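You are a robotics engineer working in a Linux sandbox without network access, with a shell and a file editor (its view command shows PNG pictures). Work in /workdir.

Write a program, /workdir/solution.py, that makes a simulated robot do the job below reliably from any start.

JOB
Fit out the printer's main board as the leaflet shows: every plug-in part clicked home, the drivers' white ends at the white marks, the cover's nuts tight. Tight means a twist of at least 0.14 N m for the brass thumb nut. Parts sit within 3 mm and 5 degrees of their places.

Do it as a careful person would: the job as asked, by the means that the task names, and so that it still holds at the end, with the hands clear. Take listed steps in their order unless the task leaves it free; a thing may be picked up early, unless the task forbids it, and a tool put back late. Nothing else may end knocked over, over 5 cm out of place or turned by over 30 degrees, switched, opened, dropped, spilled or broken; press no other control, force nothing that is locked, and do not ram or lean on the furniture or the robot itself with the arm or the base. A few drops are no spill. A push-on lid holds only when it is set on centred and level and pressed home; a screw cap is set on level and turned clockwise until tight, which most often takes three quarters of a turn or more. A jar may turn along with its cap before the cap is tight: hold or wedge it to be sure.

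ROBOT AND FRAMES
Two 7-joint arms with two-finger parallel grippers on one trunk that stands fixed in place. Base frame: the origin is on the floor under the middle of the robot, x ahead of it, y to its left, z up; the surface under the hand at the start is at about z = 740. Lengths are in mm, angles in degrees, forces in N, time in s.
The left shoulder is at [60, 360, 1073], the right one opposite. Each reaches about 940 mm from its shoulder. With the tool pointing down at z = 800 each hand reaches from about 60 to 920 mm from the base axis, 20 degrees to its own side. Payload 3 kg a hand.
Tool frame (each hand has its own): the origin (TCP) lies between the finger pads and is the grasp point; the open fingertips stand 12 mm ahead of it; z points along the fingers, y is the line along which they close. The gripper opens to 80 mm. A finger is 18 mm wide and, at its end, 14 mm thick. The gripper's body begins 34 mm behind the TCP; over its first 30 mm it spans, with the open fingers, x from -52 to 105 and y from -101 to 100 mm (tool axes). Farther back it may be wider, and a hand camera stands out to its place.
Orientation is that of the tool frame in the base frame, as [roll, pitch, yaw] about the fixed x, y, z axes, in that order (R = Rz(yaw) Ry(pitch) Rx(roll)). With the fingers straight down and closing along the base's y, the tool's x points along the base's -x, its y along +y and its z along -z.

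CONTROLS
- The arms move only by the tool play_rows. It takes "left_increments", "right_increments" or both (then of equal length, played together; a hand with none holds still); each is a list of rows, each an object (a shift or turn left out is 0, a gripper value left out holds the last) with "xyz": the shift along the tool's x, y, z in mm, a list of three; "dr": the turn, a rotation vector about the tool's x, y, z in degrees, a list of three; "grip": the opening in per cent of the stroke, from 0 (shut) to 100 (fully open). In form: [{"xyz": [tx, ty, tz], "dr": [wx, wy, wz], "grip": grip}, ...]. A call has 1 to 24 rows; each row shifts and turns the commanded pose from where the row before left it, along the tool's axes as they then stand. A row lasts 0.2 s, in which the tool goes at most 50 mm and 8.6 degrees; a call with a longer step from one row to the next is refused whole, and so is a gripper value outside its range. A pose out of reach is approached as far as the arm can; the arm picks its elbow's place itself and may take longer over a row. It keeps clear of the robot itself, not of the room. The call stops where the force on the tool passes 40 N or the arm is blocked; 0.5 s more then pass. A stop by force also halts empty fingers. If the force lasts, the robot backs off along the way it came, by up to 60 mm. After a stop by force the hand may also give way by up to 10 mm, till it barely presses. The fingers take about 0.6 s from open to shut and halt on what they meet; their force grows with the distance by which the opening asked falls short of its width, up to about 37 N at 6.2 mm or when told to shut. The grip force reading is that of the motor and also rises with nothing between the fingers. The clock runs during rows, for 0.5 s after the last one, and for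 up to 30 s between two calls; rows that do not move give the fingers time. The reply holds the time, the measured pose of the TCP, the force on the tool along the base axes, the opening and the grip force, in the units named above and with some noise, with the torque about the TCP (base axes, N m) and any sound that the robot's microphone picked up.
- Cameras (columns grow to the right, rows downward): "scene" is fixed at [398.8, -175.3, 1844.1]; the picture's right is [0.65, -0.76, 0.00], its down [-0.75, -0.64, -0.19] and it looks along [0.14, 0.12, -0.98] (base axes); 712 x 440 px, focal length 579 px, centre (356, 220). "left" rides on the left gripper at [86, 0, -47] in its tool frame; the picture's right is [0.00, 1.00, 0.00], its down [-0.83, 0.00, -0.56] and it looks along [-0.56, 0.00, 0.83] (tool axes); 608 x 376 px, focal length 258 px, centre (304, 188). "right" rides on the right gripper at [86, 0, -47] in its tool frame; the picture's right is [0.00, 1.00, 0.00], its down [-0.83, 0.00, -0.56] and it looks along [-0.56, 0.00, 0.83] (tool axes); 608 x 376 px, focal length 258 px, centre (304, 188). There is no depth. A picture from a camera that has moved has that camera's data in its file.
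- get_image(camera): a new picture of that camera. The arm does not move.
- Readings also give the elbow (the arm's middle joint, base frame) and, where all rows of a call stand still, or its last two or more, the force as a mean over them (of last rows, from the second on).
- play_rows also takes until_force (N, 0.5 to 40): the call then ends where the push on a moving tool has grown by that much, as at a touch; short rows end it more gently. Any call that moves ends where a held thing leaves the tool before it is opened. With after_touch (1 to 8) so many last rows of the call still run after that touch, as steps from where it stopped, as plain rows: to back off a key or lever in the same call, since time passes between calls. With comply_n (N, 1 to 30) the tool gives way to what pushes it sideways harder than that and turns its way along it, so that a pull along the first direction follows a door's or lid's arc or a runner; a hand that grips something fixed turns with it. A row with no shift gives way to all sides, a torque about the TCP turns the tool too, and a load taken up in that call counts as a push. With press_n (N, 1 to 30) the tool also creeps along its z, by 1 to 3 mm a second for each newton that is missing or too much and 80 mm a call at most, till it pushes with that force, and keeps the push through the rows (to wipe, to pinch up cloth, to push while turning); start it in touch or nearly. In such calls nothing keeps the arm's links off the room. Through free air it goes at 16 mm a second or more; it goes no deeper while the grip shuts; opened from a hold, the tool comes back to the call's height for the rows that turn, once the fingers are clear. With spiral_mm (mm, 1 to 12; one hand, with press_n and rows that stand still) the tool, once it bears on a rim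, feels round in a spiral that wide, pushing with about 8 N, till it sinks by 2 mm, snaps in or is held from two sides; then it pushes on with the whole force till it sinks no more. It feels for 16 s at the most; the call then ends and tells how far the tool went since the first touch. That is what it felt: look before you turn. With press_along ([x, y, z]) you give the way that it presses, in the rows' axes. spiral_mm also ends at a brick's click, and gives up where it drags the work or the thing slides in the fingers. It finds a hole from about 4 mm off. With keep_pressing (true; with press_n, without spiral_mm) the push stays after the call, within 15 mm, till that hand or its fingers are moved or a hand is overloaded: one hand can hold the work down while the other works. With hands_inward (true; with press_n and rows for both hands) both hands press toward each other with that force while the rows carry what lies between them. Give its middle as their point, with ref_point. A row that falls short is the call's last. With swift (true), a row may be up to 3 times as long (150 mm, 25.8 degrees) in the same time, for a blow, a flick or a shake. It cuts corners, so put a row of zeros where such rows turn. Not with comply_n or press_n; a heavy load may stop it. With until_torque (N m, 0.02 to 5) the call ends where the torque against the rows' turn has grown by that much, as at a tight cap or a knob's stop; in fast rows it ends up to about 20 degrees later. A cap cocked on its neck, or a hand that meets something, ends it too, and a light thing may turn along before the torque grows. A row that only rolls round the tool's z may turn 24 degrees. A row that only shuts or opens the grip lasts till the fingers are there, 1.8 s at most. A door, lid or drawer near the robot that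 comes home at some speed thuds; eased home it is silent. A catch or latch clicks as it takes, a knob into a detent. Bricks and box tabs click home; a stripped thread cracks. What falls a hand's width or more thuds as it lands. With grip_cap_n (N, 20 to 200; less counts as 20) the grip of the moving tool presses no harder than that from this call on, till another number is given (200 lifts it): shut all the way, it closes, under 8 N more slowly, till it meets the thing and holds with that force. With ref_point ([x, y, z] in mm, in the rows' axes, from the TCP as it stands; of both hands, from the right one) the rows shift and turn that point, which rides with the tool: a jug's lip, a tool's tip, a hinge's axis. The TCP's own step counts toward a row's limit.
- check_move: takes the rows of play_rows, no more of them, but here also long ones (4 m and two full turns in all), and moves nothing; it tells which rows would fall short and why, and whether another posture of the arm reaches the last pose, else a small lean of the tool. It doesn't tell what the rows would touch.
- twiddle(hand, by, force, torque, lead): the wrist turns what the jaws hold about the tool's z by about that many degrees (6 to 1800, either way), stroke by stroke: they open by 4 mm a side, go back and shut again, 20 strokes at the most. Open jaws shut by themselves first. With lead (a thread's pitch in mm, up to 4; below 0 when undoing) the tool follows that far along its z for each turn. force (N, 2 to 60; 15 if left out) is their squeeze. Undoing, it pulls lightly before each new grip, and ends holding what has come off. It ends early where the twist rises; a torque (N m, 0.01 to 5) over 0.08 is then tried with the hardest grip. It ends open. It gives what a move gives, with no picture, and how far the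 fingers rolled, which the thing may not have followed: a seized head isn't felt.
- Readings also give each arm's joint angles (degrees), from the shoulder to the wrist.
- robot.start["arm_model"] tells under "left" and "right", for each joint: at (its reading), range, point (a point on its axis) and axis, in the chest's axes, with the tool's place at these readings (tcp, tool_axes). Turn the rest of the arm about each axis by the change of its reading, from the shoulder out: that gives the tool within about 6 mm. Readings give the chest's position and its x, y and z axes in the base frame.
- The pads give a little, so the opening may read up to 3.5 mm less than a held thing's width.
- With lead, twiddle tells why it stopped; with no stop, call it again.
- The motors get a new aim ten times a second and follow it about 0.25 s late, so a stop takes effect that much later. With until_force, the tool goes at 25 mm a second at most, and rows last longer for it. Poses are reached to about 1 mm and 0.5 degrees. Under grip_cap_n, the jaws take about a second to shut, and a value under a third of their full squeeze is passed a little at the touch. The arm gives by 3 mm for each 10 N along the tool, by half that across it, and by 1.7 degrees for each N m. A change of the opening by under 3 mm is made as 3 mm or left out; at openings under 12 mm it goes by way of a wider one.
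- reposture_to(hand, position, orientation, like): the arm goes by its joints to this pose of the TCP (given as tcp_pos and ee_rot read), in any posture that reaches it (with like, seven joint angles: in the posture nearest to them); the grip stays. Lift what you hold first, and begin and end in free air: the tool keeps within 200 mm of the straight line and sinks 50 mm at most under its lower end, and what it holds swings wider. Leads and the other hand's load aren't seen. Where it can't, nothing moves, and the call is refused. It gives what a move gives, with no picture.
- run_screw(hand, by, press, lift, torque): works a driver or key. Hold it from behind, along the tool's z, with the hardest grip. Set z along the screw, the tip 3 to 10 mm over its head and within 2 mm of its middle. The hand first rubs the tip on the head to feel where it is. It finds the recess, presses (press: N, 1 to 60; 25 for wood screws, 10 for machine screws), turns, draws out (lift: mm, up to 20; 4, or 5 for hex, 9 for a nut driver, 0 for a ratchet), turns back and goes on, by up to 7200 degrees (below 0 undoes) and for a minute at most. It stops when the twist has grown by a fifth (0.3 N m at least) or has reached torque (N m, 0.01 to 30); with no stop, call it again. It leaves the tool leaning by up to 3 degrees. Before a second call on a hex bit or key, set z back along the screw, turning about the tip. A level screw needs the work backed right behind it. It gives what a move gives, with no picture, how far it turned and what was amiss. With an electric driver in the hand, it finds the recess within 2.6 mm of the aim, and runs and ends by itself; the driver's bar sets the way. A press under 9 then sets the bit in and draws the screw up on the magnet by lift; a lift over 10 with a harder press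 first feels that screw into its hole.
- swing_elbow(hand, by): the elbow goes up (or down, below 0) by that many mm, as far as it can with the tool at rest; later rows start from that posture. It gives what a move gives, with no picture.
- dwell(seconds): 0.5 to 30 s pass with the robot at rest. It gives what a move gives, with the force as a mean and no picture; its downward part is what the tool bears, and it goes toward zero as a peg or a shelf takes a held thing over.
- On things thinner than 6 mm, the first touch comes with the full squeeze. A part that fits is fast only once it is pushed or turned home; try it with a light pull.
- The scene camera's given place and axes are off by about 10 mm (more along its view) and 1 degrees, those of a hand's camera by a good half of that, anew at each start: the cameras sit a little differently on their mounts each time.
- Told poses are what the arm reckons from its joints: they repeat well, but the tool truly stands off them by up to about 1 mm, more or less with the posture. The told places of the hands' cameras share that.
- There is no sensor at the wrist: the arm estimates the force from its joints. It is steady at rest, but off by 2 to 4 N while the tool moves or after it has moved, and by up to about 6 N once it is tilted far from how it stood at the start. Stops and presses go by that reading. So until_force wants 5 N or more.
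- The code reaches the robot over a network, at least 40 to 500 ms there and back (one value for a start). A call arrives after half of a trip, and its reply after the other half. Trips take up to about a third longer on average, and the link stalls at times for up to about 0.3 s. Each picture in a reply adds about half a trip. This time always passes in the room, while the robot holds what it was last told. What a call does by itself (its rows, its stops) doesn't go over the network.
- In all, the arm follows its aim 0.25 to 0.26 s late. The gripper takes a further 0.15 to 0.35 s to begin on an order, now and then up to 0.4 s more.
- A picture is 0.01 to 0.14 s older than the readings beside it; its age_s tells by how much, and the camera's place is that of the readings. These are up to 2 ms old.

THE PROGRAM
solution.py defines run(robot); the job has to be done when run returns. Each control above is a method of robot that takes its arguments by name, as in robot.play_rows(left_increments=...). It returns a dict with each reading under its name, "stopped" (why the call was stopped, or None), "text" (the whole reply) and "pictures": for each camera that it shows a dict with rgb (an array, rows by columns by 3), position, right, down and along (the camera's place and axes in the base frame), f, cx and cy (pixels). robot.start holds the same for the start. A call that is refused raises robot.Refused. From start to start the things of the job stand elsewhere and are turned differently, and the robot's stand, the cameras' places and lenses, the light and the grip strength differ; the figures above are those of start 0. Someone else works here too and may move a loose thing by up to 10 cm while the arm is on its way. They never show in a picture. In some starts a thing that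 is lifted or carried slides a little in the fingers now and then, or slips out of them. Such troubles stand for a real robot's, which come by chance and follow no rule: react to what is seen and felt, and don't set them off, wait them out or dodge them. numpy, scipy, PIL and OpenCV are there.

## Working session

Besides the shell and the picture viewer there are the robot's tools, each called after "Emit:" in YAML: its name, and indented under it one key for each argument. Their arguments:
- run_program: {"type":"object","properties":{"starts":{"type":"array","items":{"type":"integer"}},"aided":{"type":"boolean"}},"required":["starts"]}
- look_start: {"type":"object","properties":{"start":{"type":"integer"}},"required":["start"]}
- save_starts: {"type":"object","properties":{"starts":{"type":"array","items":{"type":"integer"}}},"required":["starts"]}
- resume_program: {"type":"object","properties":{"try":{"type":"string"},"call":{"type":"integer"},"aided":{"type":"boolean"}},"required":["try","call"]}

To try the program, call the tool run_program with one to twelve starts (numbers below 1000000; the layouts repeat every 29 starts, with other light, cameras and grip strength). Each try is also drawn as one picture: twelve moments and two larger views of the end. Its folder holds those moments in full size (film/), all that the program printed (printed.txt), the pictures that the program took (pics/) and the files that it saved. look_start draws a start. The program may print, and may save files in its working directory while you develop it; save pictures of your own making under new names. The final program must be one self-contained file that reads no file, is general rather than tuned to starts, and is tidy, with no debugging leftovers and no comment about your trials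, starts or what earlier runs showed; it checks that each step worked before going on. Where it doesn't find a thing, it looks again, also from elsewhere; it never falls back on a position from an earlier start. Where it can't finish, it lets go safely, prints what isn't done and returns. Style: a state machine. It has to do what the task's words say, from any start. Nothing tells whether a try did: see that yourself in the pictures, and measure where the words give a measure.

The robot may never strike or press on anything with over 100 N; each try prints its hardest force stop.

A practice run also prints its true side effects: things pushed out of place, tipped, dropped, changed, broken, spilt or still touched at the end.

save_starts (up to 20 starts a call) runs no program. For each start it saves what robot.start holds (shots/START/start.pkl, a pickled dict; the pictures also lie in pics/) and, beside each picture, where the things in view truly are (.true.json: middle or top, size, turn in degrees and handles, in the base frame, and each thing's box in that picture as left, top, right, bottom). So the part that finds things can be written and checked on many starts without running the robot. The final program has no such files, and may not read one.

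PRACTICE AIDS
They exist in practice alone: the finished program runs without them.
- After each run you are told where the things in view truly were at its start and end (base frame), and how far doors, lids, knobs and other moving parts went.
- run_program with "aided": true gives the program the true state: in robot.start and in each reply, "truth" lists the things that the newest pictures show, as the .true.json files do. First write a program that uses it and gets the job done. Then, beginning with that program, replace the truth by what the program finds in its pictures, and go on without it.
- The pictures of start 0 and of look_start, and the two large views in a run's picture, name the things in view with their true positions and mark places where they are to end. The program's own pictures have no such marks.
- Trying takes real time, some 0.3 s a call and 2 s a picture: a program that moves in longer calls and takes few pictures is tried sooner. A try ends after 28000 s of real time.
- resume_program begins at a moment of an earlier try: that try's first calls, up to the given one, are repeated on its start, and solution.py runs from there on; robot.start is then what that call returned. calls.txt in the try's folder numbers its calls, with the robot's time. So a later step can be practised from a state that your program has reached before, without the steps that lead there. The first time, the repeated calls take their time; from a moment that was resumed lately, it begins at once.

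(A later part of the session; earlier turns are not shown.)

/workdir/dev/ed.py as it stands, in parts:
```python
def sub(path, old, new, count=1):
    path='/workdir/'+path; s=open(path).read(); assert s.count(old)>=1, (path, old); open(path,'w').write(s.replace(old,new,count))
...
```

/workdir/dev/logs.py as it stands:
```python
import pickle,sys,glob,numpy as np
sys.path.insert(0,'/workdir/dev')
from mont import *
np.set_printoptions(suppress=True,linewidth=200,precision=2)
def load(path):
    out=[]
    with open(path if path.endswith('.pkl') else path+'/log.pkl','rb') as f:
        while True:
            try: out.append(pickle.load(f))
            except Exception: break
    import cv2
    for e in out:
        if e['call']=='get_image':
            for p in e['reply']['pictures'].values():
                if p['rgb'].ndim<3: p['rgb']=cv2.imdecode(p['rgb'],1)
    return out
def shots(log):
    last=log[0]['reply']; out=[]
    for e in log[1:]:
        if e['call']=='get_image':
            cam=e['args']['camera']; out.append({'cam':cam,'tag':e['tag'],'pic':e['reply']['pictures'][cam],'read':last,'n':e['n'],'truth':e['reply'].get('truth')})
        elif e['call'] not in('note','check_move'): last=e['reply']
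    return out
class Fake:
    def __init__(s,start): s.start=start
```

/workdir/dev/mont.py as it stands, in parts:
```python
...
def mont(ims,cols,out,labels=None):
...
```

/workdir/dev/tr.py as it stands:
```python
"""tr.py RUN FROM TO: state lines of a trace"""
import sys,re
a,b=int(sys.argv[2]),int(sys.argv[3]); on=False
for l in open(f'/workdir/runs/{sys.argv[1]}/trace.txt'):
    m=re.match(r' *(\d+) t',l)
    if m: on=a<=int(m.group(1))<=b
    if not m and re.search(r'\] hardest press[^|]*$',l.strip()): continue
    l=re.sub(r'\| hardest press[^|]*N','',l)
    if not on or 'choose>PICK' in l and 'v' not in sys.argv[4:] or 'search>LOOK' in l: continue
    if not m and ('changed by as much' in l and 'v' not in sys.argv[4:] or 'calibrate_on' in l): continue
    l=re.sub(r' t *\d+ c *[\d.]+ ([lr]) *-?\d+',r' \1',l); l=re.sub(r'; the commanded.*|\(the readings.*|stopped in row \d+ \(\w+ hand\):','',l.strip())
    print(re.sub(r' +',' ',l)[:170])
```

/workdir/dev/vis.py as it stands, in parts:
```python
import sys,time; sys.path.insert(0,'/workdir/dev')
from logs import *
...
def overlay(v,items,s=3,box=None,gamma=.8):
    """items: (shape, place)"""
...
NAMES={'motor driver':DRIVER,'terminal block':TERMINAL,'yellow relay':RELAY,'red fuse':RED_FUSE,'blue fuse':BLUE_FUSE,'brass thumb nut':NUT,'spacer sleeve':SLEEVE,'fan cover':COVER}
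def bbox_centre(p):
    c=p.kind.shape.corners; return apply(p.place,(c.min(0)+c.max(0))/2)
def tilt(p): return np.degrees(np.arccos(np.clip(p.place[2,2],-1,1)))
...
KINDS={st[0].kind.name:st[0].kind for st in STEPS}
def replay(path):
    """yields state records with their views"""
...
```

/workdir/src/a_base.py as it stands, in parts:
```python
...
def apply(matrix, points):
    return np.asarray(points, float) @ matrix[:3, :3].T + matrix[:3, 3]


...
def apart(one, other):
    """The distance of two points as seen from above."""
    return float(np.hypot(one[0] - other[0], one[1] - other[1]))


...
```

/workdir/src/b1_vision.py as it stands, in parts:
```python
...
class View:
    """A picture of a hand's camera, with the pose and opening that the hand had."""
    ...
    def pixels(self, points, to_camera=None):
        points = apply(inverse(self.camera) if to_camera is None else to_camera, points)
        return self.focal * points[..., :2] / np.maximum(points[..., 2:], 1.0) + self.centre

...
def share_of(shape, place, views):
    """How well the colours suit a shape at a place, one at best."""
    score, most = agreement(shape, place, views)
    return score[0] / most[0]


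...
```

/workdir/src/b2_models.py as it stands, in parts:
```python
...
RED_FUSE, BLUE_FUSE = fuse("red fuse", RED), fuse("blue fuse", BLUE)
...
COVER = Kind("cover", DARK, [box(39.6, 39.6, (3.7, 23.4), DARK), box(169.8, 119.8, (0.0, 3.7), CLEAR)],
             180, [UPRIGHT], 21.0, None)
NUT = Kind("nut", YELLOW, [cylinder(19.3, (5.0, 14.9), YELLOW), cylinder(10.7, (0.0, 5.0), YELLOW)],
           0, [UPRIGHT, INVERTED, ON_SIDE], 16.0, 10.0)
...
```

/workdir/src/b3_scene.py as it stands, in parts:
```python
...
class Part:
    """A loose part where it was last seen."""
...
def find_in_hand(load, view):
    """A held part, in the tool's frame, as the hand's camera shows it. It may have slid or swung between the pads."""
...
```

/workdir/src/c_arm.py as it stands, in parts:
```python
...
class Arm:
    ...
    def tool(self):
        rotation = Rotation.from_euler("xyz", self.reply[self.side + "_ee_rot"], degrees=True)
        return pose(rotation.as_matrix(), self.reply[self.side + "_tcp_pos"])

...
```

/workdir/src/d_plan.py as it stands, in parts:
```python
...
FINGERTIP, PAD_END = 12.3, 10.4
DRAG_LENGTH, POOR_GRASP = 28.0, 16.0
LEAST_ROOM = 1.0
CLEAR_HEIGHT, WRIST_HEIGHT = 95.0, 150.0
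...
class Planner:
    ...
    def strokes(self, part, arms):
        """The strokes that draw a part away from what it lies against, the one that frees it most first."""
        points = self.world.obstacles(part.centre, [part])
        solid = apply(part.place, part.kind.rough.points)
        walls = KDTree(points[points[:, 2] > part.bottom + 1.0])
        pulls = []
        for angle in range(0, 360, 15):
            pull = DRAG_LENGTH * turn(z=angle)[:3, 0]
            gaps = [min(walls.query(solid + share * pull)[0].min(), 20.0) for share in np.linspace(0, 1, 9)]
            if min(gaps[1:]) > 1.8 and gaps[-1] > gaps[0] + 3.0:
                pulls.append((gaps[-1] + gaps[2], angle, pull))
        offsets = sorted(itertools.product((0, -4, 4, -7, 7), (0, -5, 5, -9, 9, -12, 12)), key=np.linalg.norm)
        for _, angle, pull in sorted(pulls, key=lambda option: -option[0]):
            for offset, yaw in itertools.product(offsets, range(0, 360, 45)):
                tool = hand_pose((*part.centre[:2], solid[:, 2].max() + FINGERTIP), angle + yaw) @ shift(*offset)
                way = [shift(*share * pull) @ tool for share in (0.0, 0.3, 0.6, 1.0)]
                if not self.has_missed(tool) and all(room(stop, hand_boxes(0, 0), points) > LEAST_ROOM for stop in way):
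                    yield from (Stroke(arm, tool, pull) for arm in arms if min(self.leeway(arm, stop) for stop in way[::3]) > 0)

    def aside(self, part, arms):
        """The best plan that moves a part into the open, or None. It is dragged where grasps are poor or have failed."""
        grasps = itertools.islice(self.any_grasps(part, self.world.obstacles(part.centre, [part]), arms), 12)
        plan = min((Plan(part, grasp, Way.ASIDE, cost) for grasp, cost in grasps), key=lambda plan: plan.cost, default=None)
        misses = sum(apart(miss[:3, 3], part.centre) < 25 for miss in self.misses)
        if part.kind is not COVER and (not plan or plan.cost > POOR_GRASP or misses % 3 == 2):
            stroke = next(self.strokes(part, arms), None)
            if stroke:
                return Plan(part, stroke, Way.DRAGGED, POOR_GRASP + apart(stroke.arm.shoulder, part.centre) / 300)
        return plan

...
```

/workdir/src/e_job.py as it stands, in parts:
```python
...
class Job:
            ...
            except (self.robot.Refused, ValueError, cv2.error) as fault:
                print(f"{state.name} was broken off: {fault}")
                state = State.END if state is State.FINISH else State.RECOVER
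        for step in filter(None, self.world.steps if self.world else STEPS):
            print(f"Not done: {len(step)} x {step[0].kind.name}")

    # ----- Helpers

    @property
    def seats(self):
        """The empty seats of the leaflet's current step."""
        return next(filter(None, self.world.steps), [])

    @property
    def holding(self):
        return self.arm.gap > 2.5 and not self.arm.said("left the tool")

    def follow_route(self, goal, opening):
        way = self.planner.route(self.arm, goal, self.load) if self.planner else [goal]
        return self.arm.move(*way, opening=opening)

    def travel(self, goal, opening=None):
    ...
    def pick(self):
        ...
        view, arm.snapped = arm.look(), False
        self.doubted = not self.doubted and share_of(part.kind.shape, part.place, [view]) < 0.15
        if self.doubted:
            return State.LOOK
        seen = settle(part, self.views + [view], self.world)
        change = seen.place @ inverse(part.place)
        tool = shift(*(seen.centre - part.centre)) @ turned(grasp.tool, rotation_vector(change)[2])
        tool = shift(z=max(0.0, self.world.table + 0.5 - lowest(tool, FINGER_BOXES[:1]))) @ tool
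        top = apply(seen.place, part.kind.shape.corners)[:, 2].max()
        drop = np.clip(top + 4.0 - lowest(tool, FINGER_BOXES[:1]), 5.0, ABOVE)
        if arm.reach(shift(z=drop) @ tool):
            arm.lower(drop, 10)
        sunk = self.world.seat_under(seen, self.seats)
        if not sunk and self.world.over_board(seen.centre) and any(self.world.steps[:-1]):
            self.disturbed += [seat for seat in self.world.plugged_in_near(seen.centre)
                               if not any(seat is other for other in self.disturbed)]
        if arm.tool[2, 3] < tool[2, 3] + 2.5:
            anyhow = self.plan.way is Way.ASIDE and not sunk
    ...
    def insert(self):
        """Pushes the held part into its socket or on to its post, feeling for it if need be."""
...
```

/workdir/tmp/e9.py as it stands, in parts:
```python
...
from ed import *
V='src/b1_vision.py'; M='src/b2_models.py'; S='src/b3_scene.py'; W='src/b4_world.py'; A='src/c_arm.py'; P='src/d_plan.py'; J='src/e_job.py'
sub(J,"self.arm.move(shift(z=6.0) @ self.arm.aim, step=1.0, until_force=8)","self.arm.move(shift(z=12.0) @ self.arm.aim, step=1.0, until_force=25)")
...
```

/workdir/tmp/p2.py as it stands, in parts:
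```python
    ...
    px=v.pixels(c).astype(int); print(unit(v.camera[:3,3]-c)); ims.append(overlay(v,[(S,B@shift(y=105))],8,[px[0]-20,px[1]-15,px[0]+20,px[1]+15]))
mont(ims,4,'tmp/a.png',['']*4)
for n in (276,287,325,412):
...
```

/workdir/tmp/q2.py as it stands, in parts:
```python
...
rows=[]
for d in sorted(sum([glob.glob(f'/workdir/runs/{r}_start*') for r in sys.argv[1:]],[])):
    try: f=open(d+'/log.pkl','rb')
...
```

```bash
cd /workdir && python - <<'E'
import sys; sys.path.insert(0,'dev')
from ed import *
sub('src/d_plan.py','DRAG_LENGTH, POOR_GRASP = 28.0, 16.0\n','DRAG_LENGTH, POOR_GRASP = 28.0, 14.0\n')
sub('src/d_plan.py','''        if part.kind is not COVER and (not plan or plan.cost > POOR_GRASP or misses % 3 == 2):''','''        if part.top < part.bottom + 18.0 and (not plan or plan.cost > POOR_GRASP or misses % 3 == 2):''')
sub('src/d_plan.py','solid[:, 2].max() + FINGERTIP','part.top + FINGERTIP')
sub('src/b3_scene.py','''    @property
    def upright(self):''','''    @property
    def top(self):
        return apply(self.place, self.kind.shape.corners)[:, 2].max()

    @property
    def upright(self):''')
sub('src/e_job.py','''        top = apply(seen.place, part.kind.shape.corners)[:, 2].max()
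        drop = np.clip(top + 4.0''','''        drop = np.clip(seen.top + 4.0''')
E
for a in "031_start21 486 500" "031_start30 734 770" "031_start31 636 668"; do python dev/calls.py $a | cut -c1-330 | grep -E "spiral|until_force': 7|until_force': 20"; done; grep -h "spiral" runs/031_start2[0-9]/trace.txt | grep "10.0" | cut -c1-220 | head -40
```

```text
494 r 2 [-0.   0.  12.8]  {'until_force': 7} t 893.5 [679.9, -194.3, 820.0] [179.8, 0.2, 120.0] F [-1.1, 1.5, -0.5] g 18.3  stopped in row 1 (right hand): the force on the tool changed by as much as was asked; the commanded pose now lies on the row's line, as far along as the tool got
495 r 6 [0 0 0]  {'press_n': 10.0, 'spiral_mm': 4} t 910.8 [679.9, -194.3, 819.6] [179.9, 0.6, 120.7] F [4.3, 7.4, 6.5] g 18.3  the right tool went since the first touch: [-0.1, 0.0, -0.4]
496 r 2 [ -0.3   0.1 -30. ]  {'until_force': 20} t 912.9 [677.2, -197.5, 844.5] [-179.8, 0.5, 121.0] F [0.1, -0.7, -1.4] g 18.3  
500 r 2 [-0.   0.  12.8]  {'until_force': 7} t 917.8 [680.3, -194.5, 819.6] [180.0, 0.0, 120.0] F [-0.8, 1.8, 0.4] g 18.3  stopped in row 1 (right hand): the force on the tool changed by as much as was asked; the commanded pose now lies on the row's line, as far along as the tool got
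740 r 2 [ 0.   0.  12.8]  {'until_force': 7} t 1816.2 [681.2, -195.6, 821.3] [180.0, 0.6, 119.9] F [0.2, -3.0, -4.8] g 17.9  stopped in row 1 (right hand): the force on the tool changed by as much as was asked; the commanded pose now lies on the row's line, as far along as the tool got
741 r 6 [0 0 0]  {'press_n': 10.0, 'spiral_mm': 4} t 1833.4 [681.2, -195.6, 821.2] [179.9, 0.0, 121.6] F [7.5, 0.8, 4.0] g 17.9  the right tool went since the first touch: [0.0, -0.1, -0.1]
742 r 2 [  0.    0.1 -30. ]  {'until_force': 20} t 1835.4 [677.8, -197.0, 846.4] [-179.4, -0.1, 121.6] F [2.0, 0.2, -1.1] g 17.9  
746 r 7 [-11.6   0.   43.5]  {'until_force': 7} t 1844.4 [465.4, -20.0, 759.7] [179.9, -14.9, 120.4] F [1.2, 0.9, -0.3] g 17.9  
764 r 2 [-0.   0.  12.8]  {'until_force': 7} t 1873.7 [680.7, -195.1, 821.5] [-180.0, -0.1, 120.2] F [2.2, -0.5, -1.1] g 18.0  stopped in row 1 (right hand): the force on the tool changed by as much as was asked; the commanded pose now lies on the row's line, as far along as the tool got
765 r 6 [0 0 0]  {'press_n': 10.0, 'spiral_mm': 4} t 1890.9 [680.7, -195.2, 820.7] [179.7, -0.1, 119.5] F [1.1, 0.7, 6.2] g 18.0  the right tool went since the first touch: [0.0, 0.0, -0.6]
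766 r 2 [  0.1   0.2 -30. ]  {'until_force': 20} t 1892.9 [679.8, -195.1, 846.5] [-179.9, -0.1, 119.5] F [1.4, -0.8, -0.6] g 18.0  
642 r 2 [ 0.   0.  12.8]  {'until_force': 7} t 1690.8 [680.1, -195.4, 818.8] [-180.0, -0.1, 119.4] F [0.4, -0.4, 0.0] g 18.0  stopped in row 1 (right hand): the force on the tool changed by as much as was asked; the commanded pose now lies on the row's line, as far along as the tool got
643 r 6 [0 0 0]  {'press_n': 10.0, 'spiral_mm': 4} t 1708.1 [680.1, -195.5, 818.3] [180.0, -0.1, 120.9] F [-1.3, 15.2, 8.6] g 18.0  the right tool went since the first touch: [0.0, -0.1, -0.5]
644 r 2 [  0.1   0.  -30. ]  {'until_force': 20} t 1710.2 [680.0, -203.7, 843.3] [-179.5, 0.1, 120.5] F [0.6, 0.2, -2.7] g 18.0  
648 r 7 [ 7.8 -0.  44.3]  {'until_force': 7} t 1720.2 [465.8, -20.6, 754.4] [179.9, 10.3, 160.1] F [1.5, 0.3, 1.2] g 18.0  
665 r 7 [ 7.8  0.  44.3]  {'until_force': 7} t 1754.5 [466.2, -19.7, 757.4] [-179.7, 10.0, 160.1] F [0.4, 1.5, -0.1] g 18.0  
         632 play_rows {'press_n': 10.0, 'spiral_mm': 4} [680.2, 55.3, 821.2] the left tool went since the first touch: [-0.1, 0.0, -0.1] | stopped in row 6 (left hand): it sank and bears again, or is held from two sides
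         665 play_rows {'press_n': 10.0, 'spiral_mm': 4} [580.8, 55.2, 819.5] the left tool went since the first touch: [0.7, -0.2, -0.7] | stopped in row 6 (left hand): it sank and bears again, or is held from two sides
         696 play_rows {'press_n': 10.0, 'spiral_mm': 4} [580.3, -94.7, 819.9] the left tool went since the first touch: [0.0, 0.0, -0.4] | stopped in row 6 (left hand): it sank and bears again, or is held from two sides
         729 play_rows {'press_n': 10.0, 'spiral_mm': 4} [680.4, -95.1, 820.4] the left tool went since the first touch: [0.0, 0.0, 0.0] | stopped in row 6 (left hand): it sank and bears again, or is held from two sides;
         393 play_rows {'press_n': 10.0, 'spiral_mm': 4} [581.0, -194.7, 794.3] the left tool went since the first touch: [0.1, 0.1, 0.0] | stopped in row 6 (left hand): it sank and bears again, or is held from two sides
         495 play_rows {'press_n': 10.0, 'spiral_mm': 4} [679.9, -194.3, 819.6] the right tool went since the first touch: [-0.1, 0.0, -0.4]
         501 play_rows {'press_n': 10.0, 'spiral_mm': 4} [680.2, -194.5, 819.6] the right tool went since the first touch: [0.0, 0.0, 0.0] | stopped in row 6 (right hand): it sank and bears again, or is held from two sid
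         534 play_rows {'press_n': 10.0, 'spiral_mm': 4} [580.4, -43.9, 820.8] the left tool went since the first touch: [0.0, 0.0, 0.0] | stopped in row 6 (left hand): it sank and bears again, or is held from two sides;
         560 play_rows {'press_n': 10.0, 'spiral_mm': 4} [681.1, -43.5, 819.7] the left tool went since the first touch: [0.0, 0.0, 0.0] | stopped in row 6 (left hand): it sank and bears again, or is held from two sides;
         588 play_rows {'press_n': 10.0, 'spiral_mm': 4} [580.7, -193.9, 820.3] the left tool went since the first touch: [0.0, 0.0, 0.0] | stopped in row 6 (left hand): it sank and bears again, or is held from two sides
         391 play_rows {'press_n': 10.0, 'spiral_mm': 4} [579.8, -44.6, 794.6] the left tool went since the first touch: [-0.7, 0.2, 0.0] | stopped in row 6 (left hand): it sank and bears again, or is held from two sides
         432 play_rows {'press_n': 10.0, 'spiral_mm': 4} [579.5, -195.7, 794.7] the left tool went since the first touch: [-1.1, 0.0, 0.0] | stopped in row 6 (left hand): it sank and bears again, or is held from two side
         514 play_rows {'press_n': 10.0, 'spiral_mm': 4} [579.8, -45.0, 819.9] the left tool went since the first touch: [0.0, 0.0, 0.0] | stopped in row 6 (left hand): it sank and bears again, or is held from two sides;
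         548 play_rows {'press_n': 10.0, 'spiral_mm': 4} [680.1, -44.9, 821.7] the left tool went since the first touch: [-0.1, 0.0, 0.1] | stopped in row 6 (left hand): it sank and bears again, or is held from two sides
         598 play_rows {'press_n': 10.0, 'spiral_mm': 4} [680.7, -195.5, 819.6] the right tool went since the first touch: [0.0, 0.0, -0.2] | stopped in row 6 (right hand): it sank and bears again, or is held from two si
         630 play_rows {'press_n': 10.0, 'spiral_mm': 4} [579.9, -195.1, 820.7] the left tool went since the first touch: [0.0, 0.0, -0.1] | stopped in row 6 (left hand): it sank and bears again, or is held from two side
         512 play_rows {'press_n': 10.0, 'spiral_mm': 4} [679.0, -193.1, 794.9] the right tool went since the first touch: [-1.3, 1.7, -50.8] | stopped in row 6 (right hand): it sank and bears again, or is held from two 
         556 play_rows {'press_n': 10.0, 'spiral_mm': 4} [579.8, -44.2, 819.1] the left tool went since the first touch: [0.1, 0.0, -0.1] | stopped in row 6 (left hand): it sank and bears again, or is held from two sides
         584 play_rows {'press_n': 10.0, 'spiral_mm': 4} [680.0, -43.9, 818.5] the left tool went since the first touch: [-0.1, 0.0, -0.3] | stopped in row 6 (left hand): it sank and bears again, or is held from two side
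         615 play_rows {'press_n': 10.0, 'spiral_mm': 4} [580.3, -193.9, 818.5] the left tool went since the first touch: [0.0, 0.0, -0.1] | stopped in row 6 (left hand): it sank and bears again, or is held from two side
         649 play_rows {'press_n': 10.0, 'spiral_mm': 4} [679.9, -194.8, 820.9] the right tool went since the first touch: [-0.1, 0.0, 0.0] | stopped in row 6 (right hand): it sank and bears again, or is held from two si
         371 play_rows {'press_n': 10.0, 'spiral_mm': 4} [679.9, 5.3, 793.0] the left tool went since the first touch: [-0.9, 0.5, 0.0] | stopped in row 6 (left hand): it sank and bears again, or is held from two sides; 
         397 play_rows {'press_n': 10.0, 'spiral_mm': 4} [579.0, -144.7, 793.9] the right tool went since the first touch: [-1.1, -0.2, 0.1] | stopped in row 6 (right hand): it sank and bears again, or is held from two s
         454 play_rows {'press_n': 10.0, 'spiral_mm': 4} [580.2, 3.6, 796.2] the right tool went since the first touch: [0.0, -1.0, -0.1] | stopped in row 6 (right hand): it sank and bears again, or is held from two side
         499 play_rows {'press_n': 10.0, 'spiral_mm': 4} [680.1, 5.4, 818.9] the left tool went since the first touch: [0.0, 0.0, -0.3] | stopped in row 6 (left hand): it sank and bears again, or is held from two sides; 
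         532 play_rows {'press_n': 10.0, 'spiral_mm': 4} [579.8, 4.9, 820.2] the left tool went since the first touch: [0.0, 0.0, -0.1] | stopped in row 6 (left hand): it sank and bears again, or is held from two sides; 
         562 play_rows {'press_n': 10.0, 'spiral_mm': 4} [579.7, -145.0, 819.8] the left tool went since the first touch: [0.0, 0.0, -0.1] | stopped in row 6 (left hand): it sank and bears again, or is held from two side
         655 play_rows {'press_n': 10.0, 'spiral_mm': 4} [680.0, -145.1, 820.0] the right tool went since the first touch: [-0.1, 0.0, -0.1] | stopped in row 6 (right hand): it sank and bears again, or is held from two s
         407 play_rows {'press_n': 10.0, 'spiral_mm': 4} [680.2, -95.3, 793.1] the right tool went since the first touch: [-0.4, -1.0, 0.0] | stopped in row 6 (right hand): it sank and bears again, or is held from two si
         451 play_rows {'press_n': 10.0, 'spiral_mm': 4} [680.2, 56.4, 820.0] the left tool went since the first touch: [-0.1, 0.0, -0.1] | stopped in row 6 (left hand): it sank and bears again, or is held from two sides
         486 play_rows {'press_n': 10.0, 'spiral_mm': 4} [581.3, 56.5, 820.4] the left tool went since the first touch: [-0.1, 0.0, 0.0] | stopped in row 6 (left hand): it sank and bears again, or is held from two sides;
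         513 play_rows {'press_n': 10.0, 'spiral_mm': 4} [580.6, -93.8, 819.2] the left tool went since the first touch: [0.0, 0.1, -0.1] | stopped in row 6 (left hand): it sank and bears again, or is held from two sides
         545 play_rows {'press_n': 10.0, 'spiral_mm': 4} [681.4, -93.9, 818.5] the left tool went since the first touch: [0.5, -0.8, -1.1] | stopped in row 6 (left hand): it sank and bears again, or is held from two side
         466 play_rows {'press_n': 10.0, 'spiral_mm': 4} [679.9, -245.2, 820.4] the right tool went since the first touch: [-0.1, 0.0, -0.1] | stopped in row 6 (right hand): it sank and bears again, or is held from two s
         501 play_rows {'press_n': 10.0, 'spiral_mm': 4} [580.3, -94.9, 819.8] the left tool went since the first touch: [0.2, -0.1, -0.2] | stopped in row 6 (left hand): it sank and bears again, or is held from two side
         530 play_rows {'press_n': 10.0, 'spiral_mm': 4} [680.1, -94.6, 819.9] the left tool went since the first touch: [0.0, 0.0, -0.1] | stopped in row 6 (left hand): it sank and bears again, or is held from two sides
         575 play_rows {'press_n': 10.0, 'spiral_mm': 4} [579.7, -244.7, 820.5] the right tool went since the first touch: [-0.1, 0.0, -0.2] | stopped in row 6 (right hand): it sank and bears again, or is held from two s
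         501 play_rows {'press_n': 10.0, 'spiral_mm': 4} [631.6, -44.6, 819.1] the left tool went since the first touch: [0.7, -0.2, -0.4] | stopped in row 6 (left hand): it sank and bears again, or is held from two side
         533 play_rows {'press_n': 10.0, 'spiral_mm': 4} [730.3, -43.7, 818.8] the left tool went since the first touch: [-1.7, -0.7, -2.6] | stopped in row 6 (left hand): it sank and bears again, or is held from two sid
         569 play_rows {'press_n': 10.0, 'spiral_mm': 4} [730.4, -195.1, 820.0] the right tool went since the first touch: [-0.1, 0.0, -0.2] | stopped in row 6 (right hand): it sank and bears again, or is held from two s
```

```bash
cd /workdir && export OMP_NUM_THREADS=1 OPENBLAS_NUM_THREADS=1 && python dev/tr.py 031_start31 625 700 | cut -c1-150; python dev/tr.py 031_start22 555 600 | cut -c1-150;  cat > tmp/p3.py <<'E'
import sys; sys.path.insert(0,'/workdir/dev')
from vis import *
ims=[];lab=[]
for run,ns in (('031_start31',(636,644,661,678)),('031_start22',(571,)),('031_start30',(742,))):
    R=replay('runs/'+run)
    for i,r in enumerate(R):
        if r['state']=='aim' and any(abs(r['n']-n)<2 for n in ns) and r['views']:
            v=r['views'][0]; L=R[i+1]['load']; c=(v.tool@L.place)[:3,3]; px=v.pixels(c).astype(int)
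            ims.append(overlay(v,[(NUT.shape,v.tool@L.place)],3,[px[0]-55,px[1]-50,px[0]+55,px[1]+32])); lab.append(f"{run}:{r['n']}")
            print(run,r['n'],v.tool[:3,3].round(1),[(t['centre'],t['tilt']) for t in v.truth if 'nut' in t['name'] and apart(t['centre'],c)<20], L.place[:3,3].round(1))
mont(ims,4,'tmp/a.png',lab)
E
python tmp/p3.py
```

```text
628 r pick>AIM gap 18.3 held [-0.1 0. 14.9] p0.0 s1.00 f0.00
636 r aim>INSERT gap 18.0 held [-0.1 0.1 14.8] p0.0 s0.97 f0.24 seat [ 50. -75.] board [0.5 0.5 0. ]
643 play_rows {'press_n': 10.0, 'spiral_mm': 4} [680.1, -195.5, 818.3] the right tool went since the first touch: [0.0, -0.1, -0.5]
642 r insert>AIM off [-0.4 -9. 29.2]
644 r aim>SET_DOWN gap 18.0 held [ 1.3 0. 14.8] p-9.8 s0.97 f0.49 seat [ 50. -75.] board [ 0.3 0.4 -0. ]
646 r set_down>CHOOSE
650 r choose>LOOK nut [466. -20. 749.] TO_SEAT o12 p-0
650 r look>CHOOSE nut [468.6 -21.7 739.4] y2 t0 s0.95 f0.73
654 r pick>AIM gap 18.0 held [-0. -0. 16.4] p0.0 s1.00 f0.00
661 r aim>SET_DOWN gap 18.0 held [ 1.6 0. 16.9] p-9.7 s0.98 f0.52 seat [ 50. -75.] board [0.5 0.5 0. ]
663 r set_down>CHOOSE
667 r choose>LOOK nut [467. -20. 749.] TO_SEAT o12 p-0
667 r look>CHOOSE nut [468.2 -20. 739.4] y-1 t0 s0.96 f0.73
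671 r pick>AIM gap 18.3 held [ 0.8 -0. 17. ] p-0.1 s1.00 f0.00
678 r aim>INSERT gap 18.3 held [ 0.8 0.1 17. ] p-0.1 s0.97 f0.33 seat [ 50. -75.] board [0.6 0.3 0. ]
684 play_rows {'press_n': 10.0, 'spiral_mm': 4} [680.4, -196.0, 821.0] the right tool went since the first touch: [0.0, 0.0, -0.3] | it sank and bears
683 r insert>SCREW off [-0.3 -0.5 4.6]
685 twiddle {'by': 800, 'torque': 0.1} [680.5, -195.3, 820.6] fingers rolled: 800.0 | strokes: 6
688 twiddle {'by': 800, 'torque': 0.1} [680.0, -195.2, 814.3] fingers rolled: 800.0 | strokes: 6
691 twiddle {'by': 800, 'torque': 0.1} [680.1, -195.5, 816.1] fingers rolled: 621.0 | strokes: 7 | stopped: the twist at the wrist rose to the torque 
694 twiddle {'by': 300, 'torque': 0.2} [680.2, -195.3, 816.1] fingers rolled: 2.0 | strokes: 2 | stopped: the twist at the wrist rose to the torque as
684 r screw>CHECK tight True
find_fitted d [-0.3 -0.1 -0.3] s0.91 f0.79
696 r check>CHOOSE
697 r choose>FINISH
697 r finish>END
557 twiddle {'by': 300, 'torque': 0.2} [680.7, -44.5, 817.6] fingers rolled: 2.0 | strokes: 2 | stopped: the twist at the wrist rose to the torque ask
559 l check>CHOOSE
560 l choose>LOOK nut [627. 165. 750.] TO_SEAT o12 p-0
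560 l look>CHOOSE nut [628.1 164.9 739.1] y-0 t0 s0.96 f0.70
564 l pick>AIM gap 18.2 held [-0.2 -0. 16.2] p0.2 s1.00 f0.00
571 l aim>SET_DOWN gap 18.2 held [ 1.6 -0. 16.7] p-10.4 s0.99 f0.47 seat [-50. -75.] board [-0.2 -0.3 0. ]
573 l set_down>CHOOSE
577 r choose>LOOK nut [464. -21. 750.] TO_SEAT o12 p-0
581 r look>CHOOSE nut [464. -22.4 739.7] y2 t0 s0.98 f0.69
585 r pick>AIM gap 17.9 held [ 0.1 0. 15.4] p-0.1 s1.00 f0.00
592 r aim>INSERT gap 17.9 held [ 0.1 -0. 15.5] p-0.1 s0.98 f0.23 seat [ 50. -75.] board [ 0.4 0.1 -0. ]
598 play_rows {'press_n': 10.0, 'spiral_mm': 4} [680.7, -195.5, 819.6] the right tool went since the first touch: [0.0, 0.0, -0.2] | it sank and bears
597 r insert>SCREW off [-0.3 -0.1 4.5]
599 twiddle {'by': 800, 'torque': 0.1} [680.8, -195.5, 817.7] fingers rolled: 800.0 | strokes: 6
598 r screw>CHECK tight True
find_fitted d [-0.3 -0.2 0.1] s0.79 f0.75
031_start31 636 [ 679.9 -194.7  835.5] [] [-0.1  0.1 14.8]
031_start31 644 [ 680.2 -195.2  835. ] [] [ 1.3  0.  14.8]
031_start31 661 [ 680.9 -195.3  837.2] [] [ 1.6  0.  16.9]
031_start31 678 [ 681.3 -195.8  839.3] [] [ 0.8  0.1 17. ]
031_start22 571 [ 580.1 -194.9  837.1] [] [ 1.6 -0.  16.7]
031_start30 742 [ 681.  -194.6  837.3] [] [-3.2 -0.1 18.3]
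```

View /workdir/tmp/a.png

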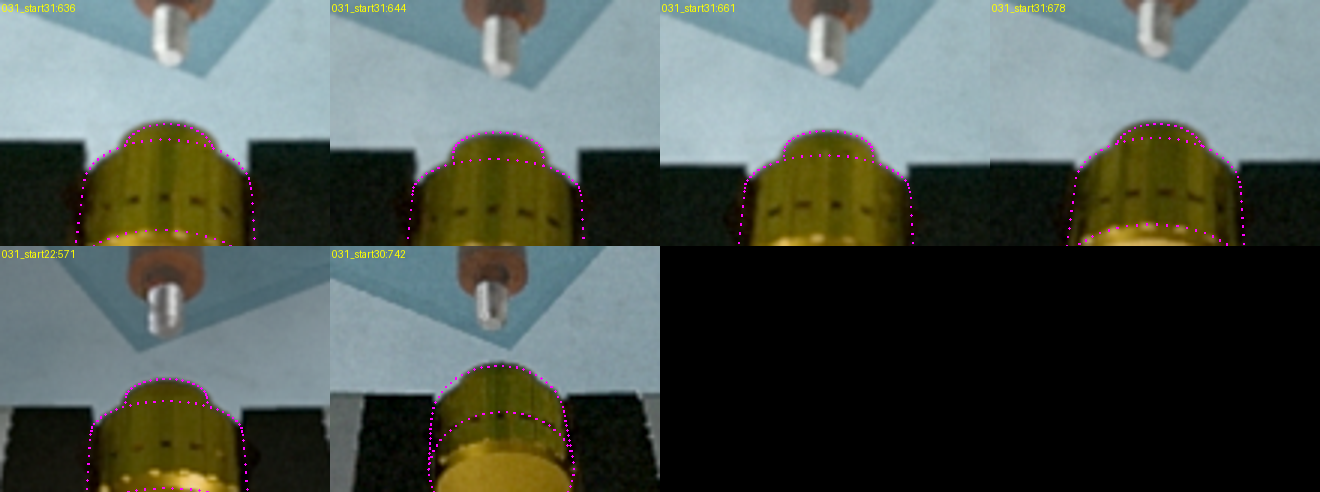

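```bash
cd /workdir && export OMP_NUM_THREADS=1 OPENBLAS_NUM_THREADS=1 && cat > dev/inhand_cases.py <<'E'
import sys; sys.path.insert(0,'/workdir/dev')
from vis import *
import glob,pickle
out=[]
for d in sorted(sum([glob.glob(f'/workdir/runs/{r}_start*') for r in sys.argv[1:]],[])):
    R=replay(d)
    for i,r in enumerate(R[:-1]):
        if r['state']=='aim' and r['views'] and r['load']:
            v=r['views'][0]; L=r['load']; c=apply(v.tool@L.place,L.kind.middle)
            t=[t for t in v.truth or [] if 'centre' in t and NAMES.get(t['name']) is L.kind and np.linalg.norm(np.array(t['centre'])-c)<20]
            out.append(dict(run=d.split('/')[-1],n=r['n'],kind=L.kind.name,held=L.place,rgb=v.rgb.astype('uint8'),f=v.focal,c=v.centre,tool=v.tool,gap=v.gap,mount=v.arm.mount,truth=t[0] if t else None,next=R[i+1]['state'],dz=v.arm.board[2,3]-756.2))
pickle.dump(out,open('/workdir/cases/inhand.pkl','wb')); print(len(out))
E
python dev/inhand_cases.py 023 026 031; cat > dev/tinhand.py <<'E'
import sys; sys.path.insert(0,'/workdir/dev')
from vis import *
import pickle,types,collections
C=pickle.load(open('/workdir/cases/inhand.pkl','rb'))
def view(c):
    arm=types.SimpleNamespace(tool=c['tool'],gap=c['gap'],mount=c['mount'])
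    return View(arm,dict(rgb=c['rgb'],f=c['f'],cx=c['c'][0]+.5,cy=c['c'][1]+.5))
if __name__=='__main__':
    st=collections.defaultdict(list)
    for c in C:
        if sys.argv[1:] and c['kind'] not in sys.argv[1:]: continue
        k=KINDS[c['kind']]; v=view(c); L=find_in_hand(Part(k,c['held']),v); p=Part(k,v.tool@L.place); t=c['truth']
        tl=tilt(p); tt=t and min(t['tilt'],180-t['tilt']); dz=t and bbox_centre(p)[2]-c['dz']-t['centre'][2]
        st[c['kind']].append((L.fit,L.share,dz if t else np.nan))
        if tl>4 or t and (tt>3 or abs(dz)>2): print(c['run'],c['n'],c['kind'],'tilt %.0f'%tl,'true',tt,'dz',t and round(dz,1),'slide %.1f'%(L.place-c['held'])[2,3],'f%.2f s%.2f'%(L.fit,L.share),c['next'])
    for k,v in st.items(): v=np.array(v); print(k,len(v),'fit',np.percentile(v[:,0],[0,10,50]).round(2),'share',np.percentile(v[:,1],[0,10,50]).round(2),'dz %.1f %.1f'%(np.nanmean(v[:,2]),np.nanstd(v[:,2])),np.isfinite(v[:,2]).sum())
E
python dev/tinhand.py
```

```text
514
023_start11 361 terminal block tilt 0 true 0 dz -10.3 slide 10.0 f0.28 s1.00 set_down
023_start5 69 driver tilt 0 true 4 dz -0.4 slide -0.3 f0.41 s0.93 insert
023_start5 565 nut tilt 10 true 0 dz -1.2 slide 0.4 f0.50 s0.99 set_down
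023_start5 632 nut tilt 25 true None dz None slide 3.0 f0.60 s0.96 set_down
026_start18 213 driver tilt 0 true 4 dz 0.3 slide -0.1 f0.57 s0.92 insert
026_start18 341 driver tilt 0 true 4 dz -1.0 slide 0.3 f0.59 s0.97 insert
026_start19 344 blue fuse tilt 14 true 14 dz -0.7 slide -0.2 f0.56 s0.72 set_down
031_start20 367 terminal block tilt 0 true 0 dz -10.3 slide 10.1 f0.45 s1.00 set_down
031_start22 571 nut tilt 11 true None dz None slide 0.5 f0.47 s0.99 set_down
031_start24 238 relay tilt 20 true 44 dz 5.5 slide -0.4 f0.67 s0.73 set_down
031_start24 290 blue fuse tilt 0 true 4 dz 0.3 slide 0.0 f0.65 s0.68 insert
031_start30 171 driver tilt 0 true 4 dz -0.4 slide -0.2 f0.57 s0.91 insert
031_start30 742 nut tilt 15 true None dz None slide 2.1 f0.54 s0.92 set_down
031_start31 292 blue fuse tilt 0 true 4 dz -0.4 slide -0.3 f0.61 s0.59 insert
031_start31 388 terminal block tilt 0 true 0 dz -8.6 slide 9.1 f0.23 s1.00 set_down
031_start31 644 nut tilt 10 true None dz None slide 0.0 f0.49 s0.97 set_down
031_start31 661 nut tilt 9 true None dz None slide 0.4 f0.52 s0.98 set_down
driver 139 fit [0.27 0.44 0.58] share [0.81 0.87 0.93] dz -0.1 0.5 139
relay 29 fit [0.58 0.64 0.73] share [0.73 0.89 0.97] dz 0.2 1.1 29
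blue fuse 28 fit [0.46 0.56 0.7 ] share [0.5  0.59 0.72] dz -0.1 0.6 28
red fuse 25 fit [0.41 0.49 0.67] share [-0.67 -0.1   0.66] dz -0.0 0.5 25
terminal block 63 fit [0.2  0.28 0.5 ] share [0.83 0.86 0.89] dz -0.6 2.1 63
sleeve 99 fit [0.47 0.85 0.92] share [0.8  0.91 0.98] dz -0.0 0.4 96
cover 23 fit [0.43 0.52 0.68] share [0.61 0.81 0.98] dz -0.2 0.3 20
nut 108 fit [0.21 0.27 0.41] share [0.71 0.79 0.98] dz -0.4 0.4 24
```

```bash
cd /workdir && export OMP_NUM_THREADS=1 OPENBLAS_NUM_THREADS=1 && cat > tmp/p4.py <<'E'
import sys; sys.path.insert(0,'/workdir/dev')
from tinhand import *
ims=[];lab=[]
for c in C:
    if (c['run'],c['n']) in (('023_start11',361),('031_start20',367),('031_start31',388),('023_start5',632),('031_start31',636),('031_start24',238)) or c['run']=='031_start23' and 'red' in c['kind'] or (c['kind']=='red fuse' and share_of(RED_FUSE.shape,c['tool']@c['held'],[view(c)])<-.3):
        k=KINDS[c['kind']]; v=view(c); px=v.pixels((v.tool@c['held'])[:3,3]).astype(int)
        ims.append(overlay(v,[(k.shape,v.tool@c['held'])],2,[px[0]-80,px[1]-30,px[0]+80,px[1]+110])); lab.append(f"{c['run']}:{c['n']}")
mont(ims,4,'tmp/a.png',lab)
E
python tmp/p4.py
```

```text
(no output)
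```

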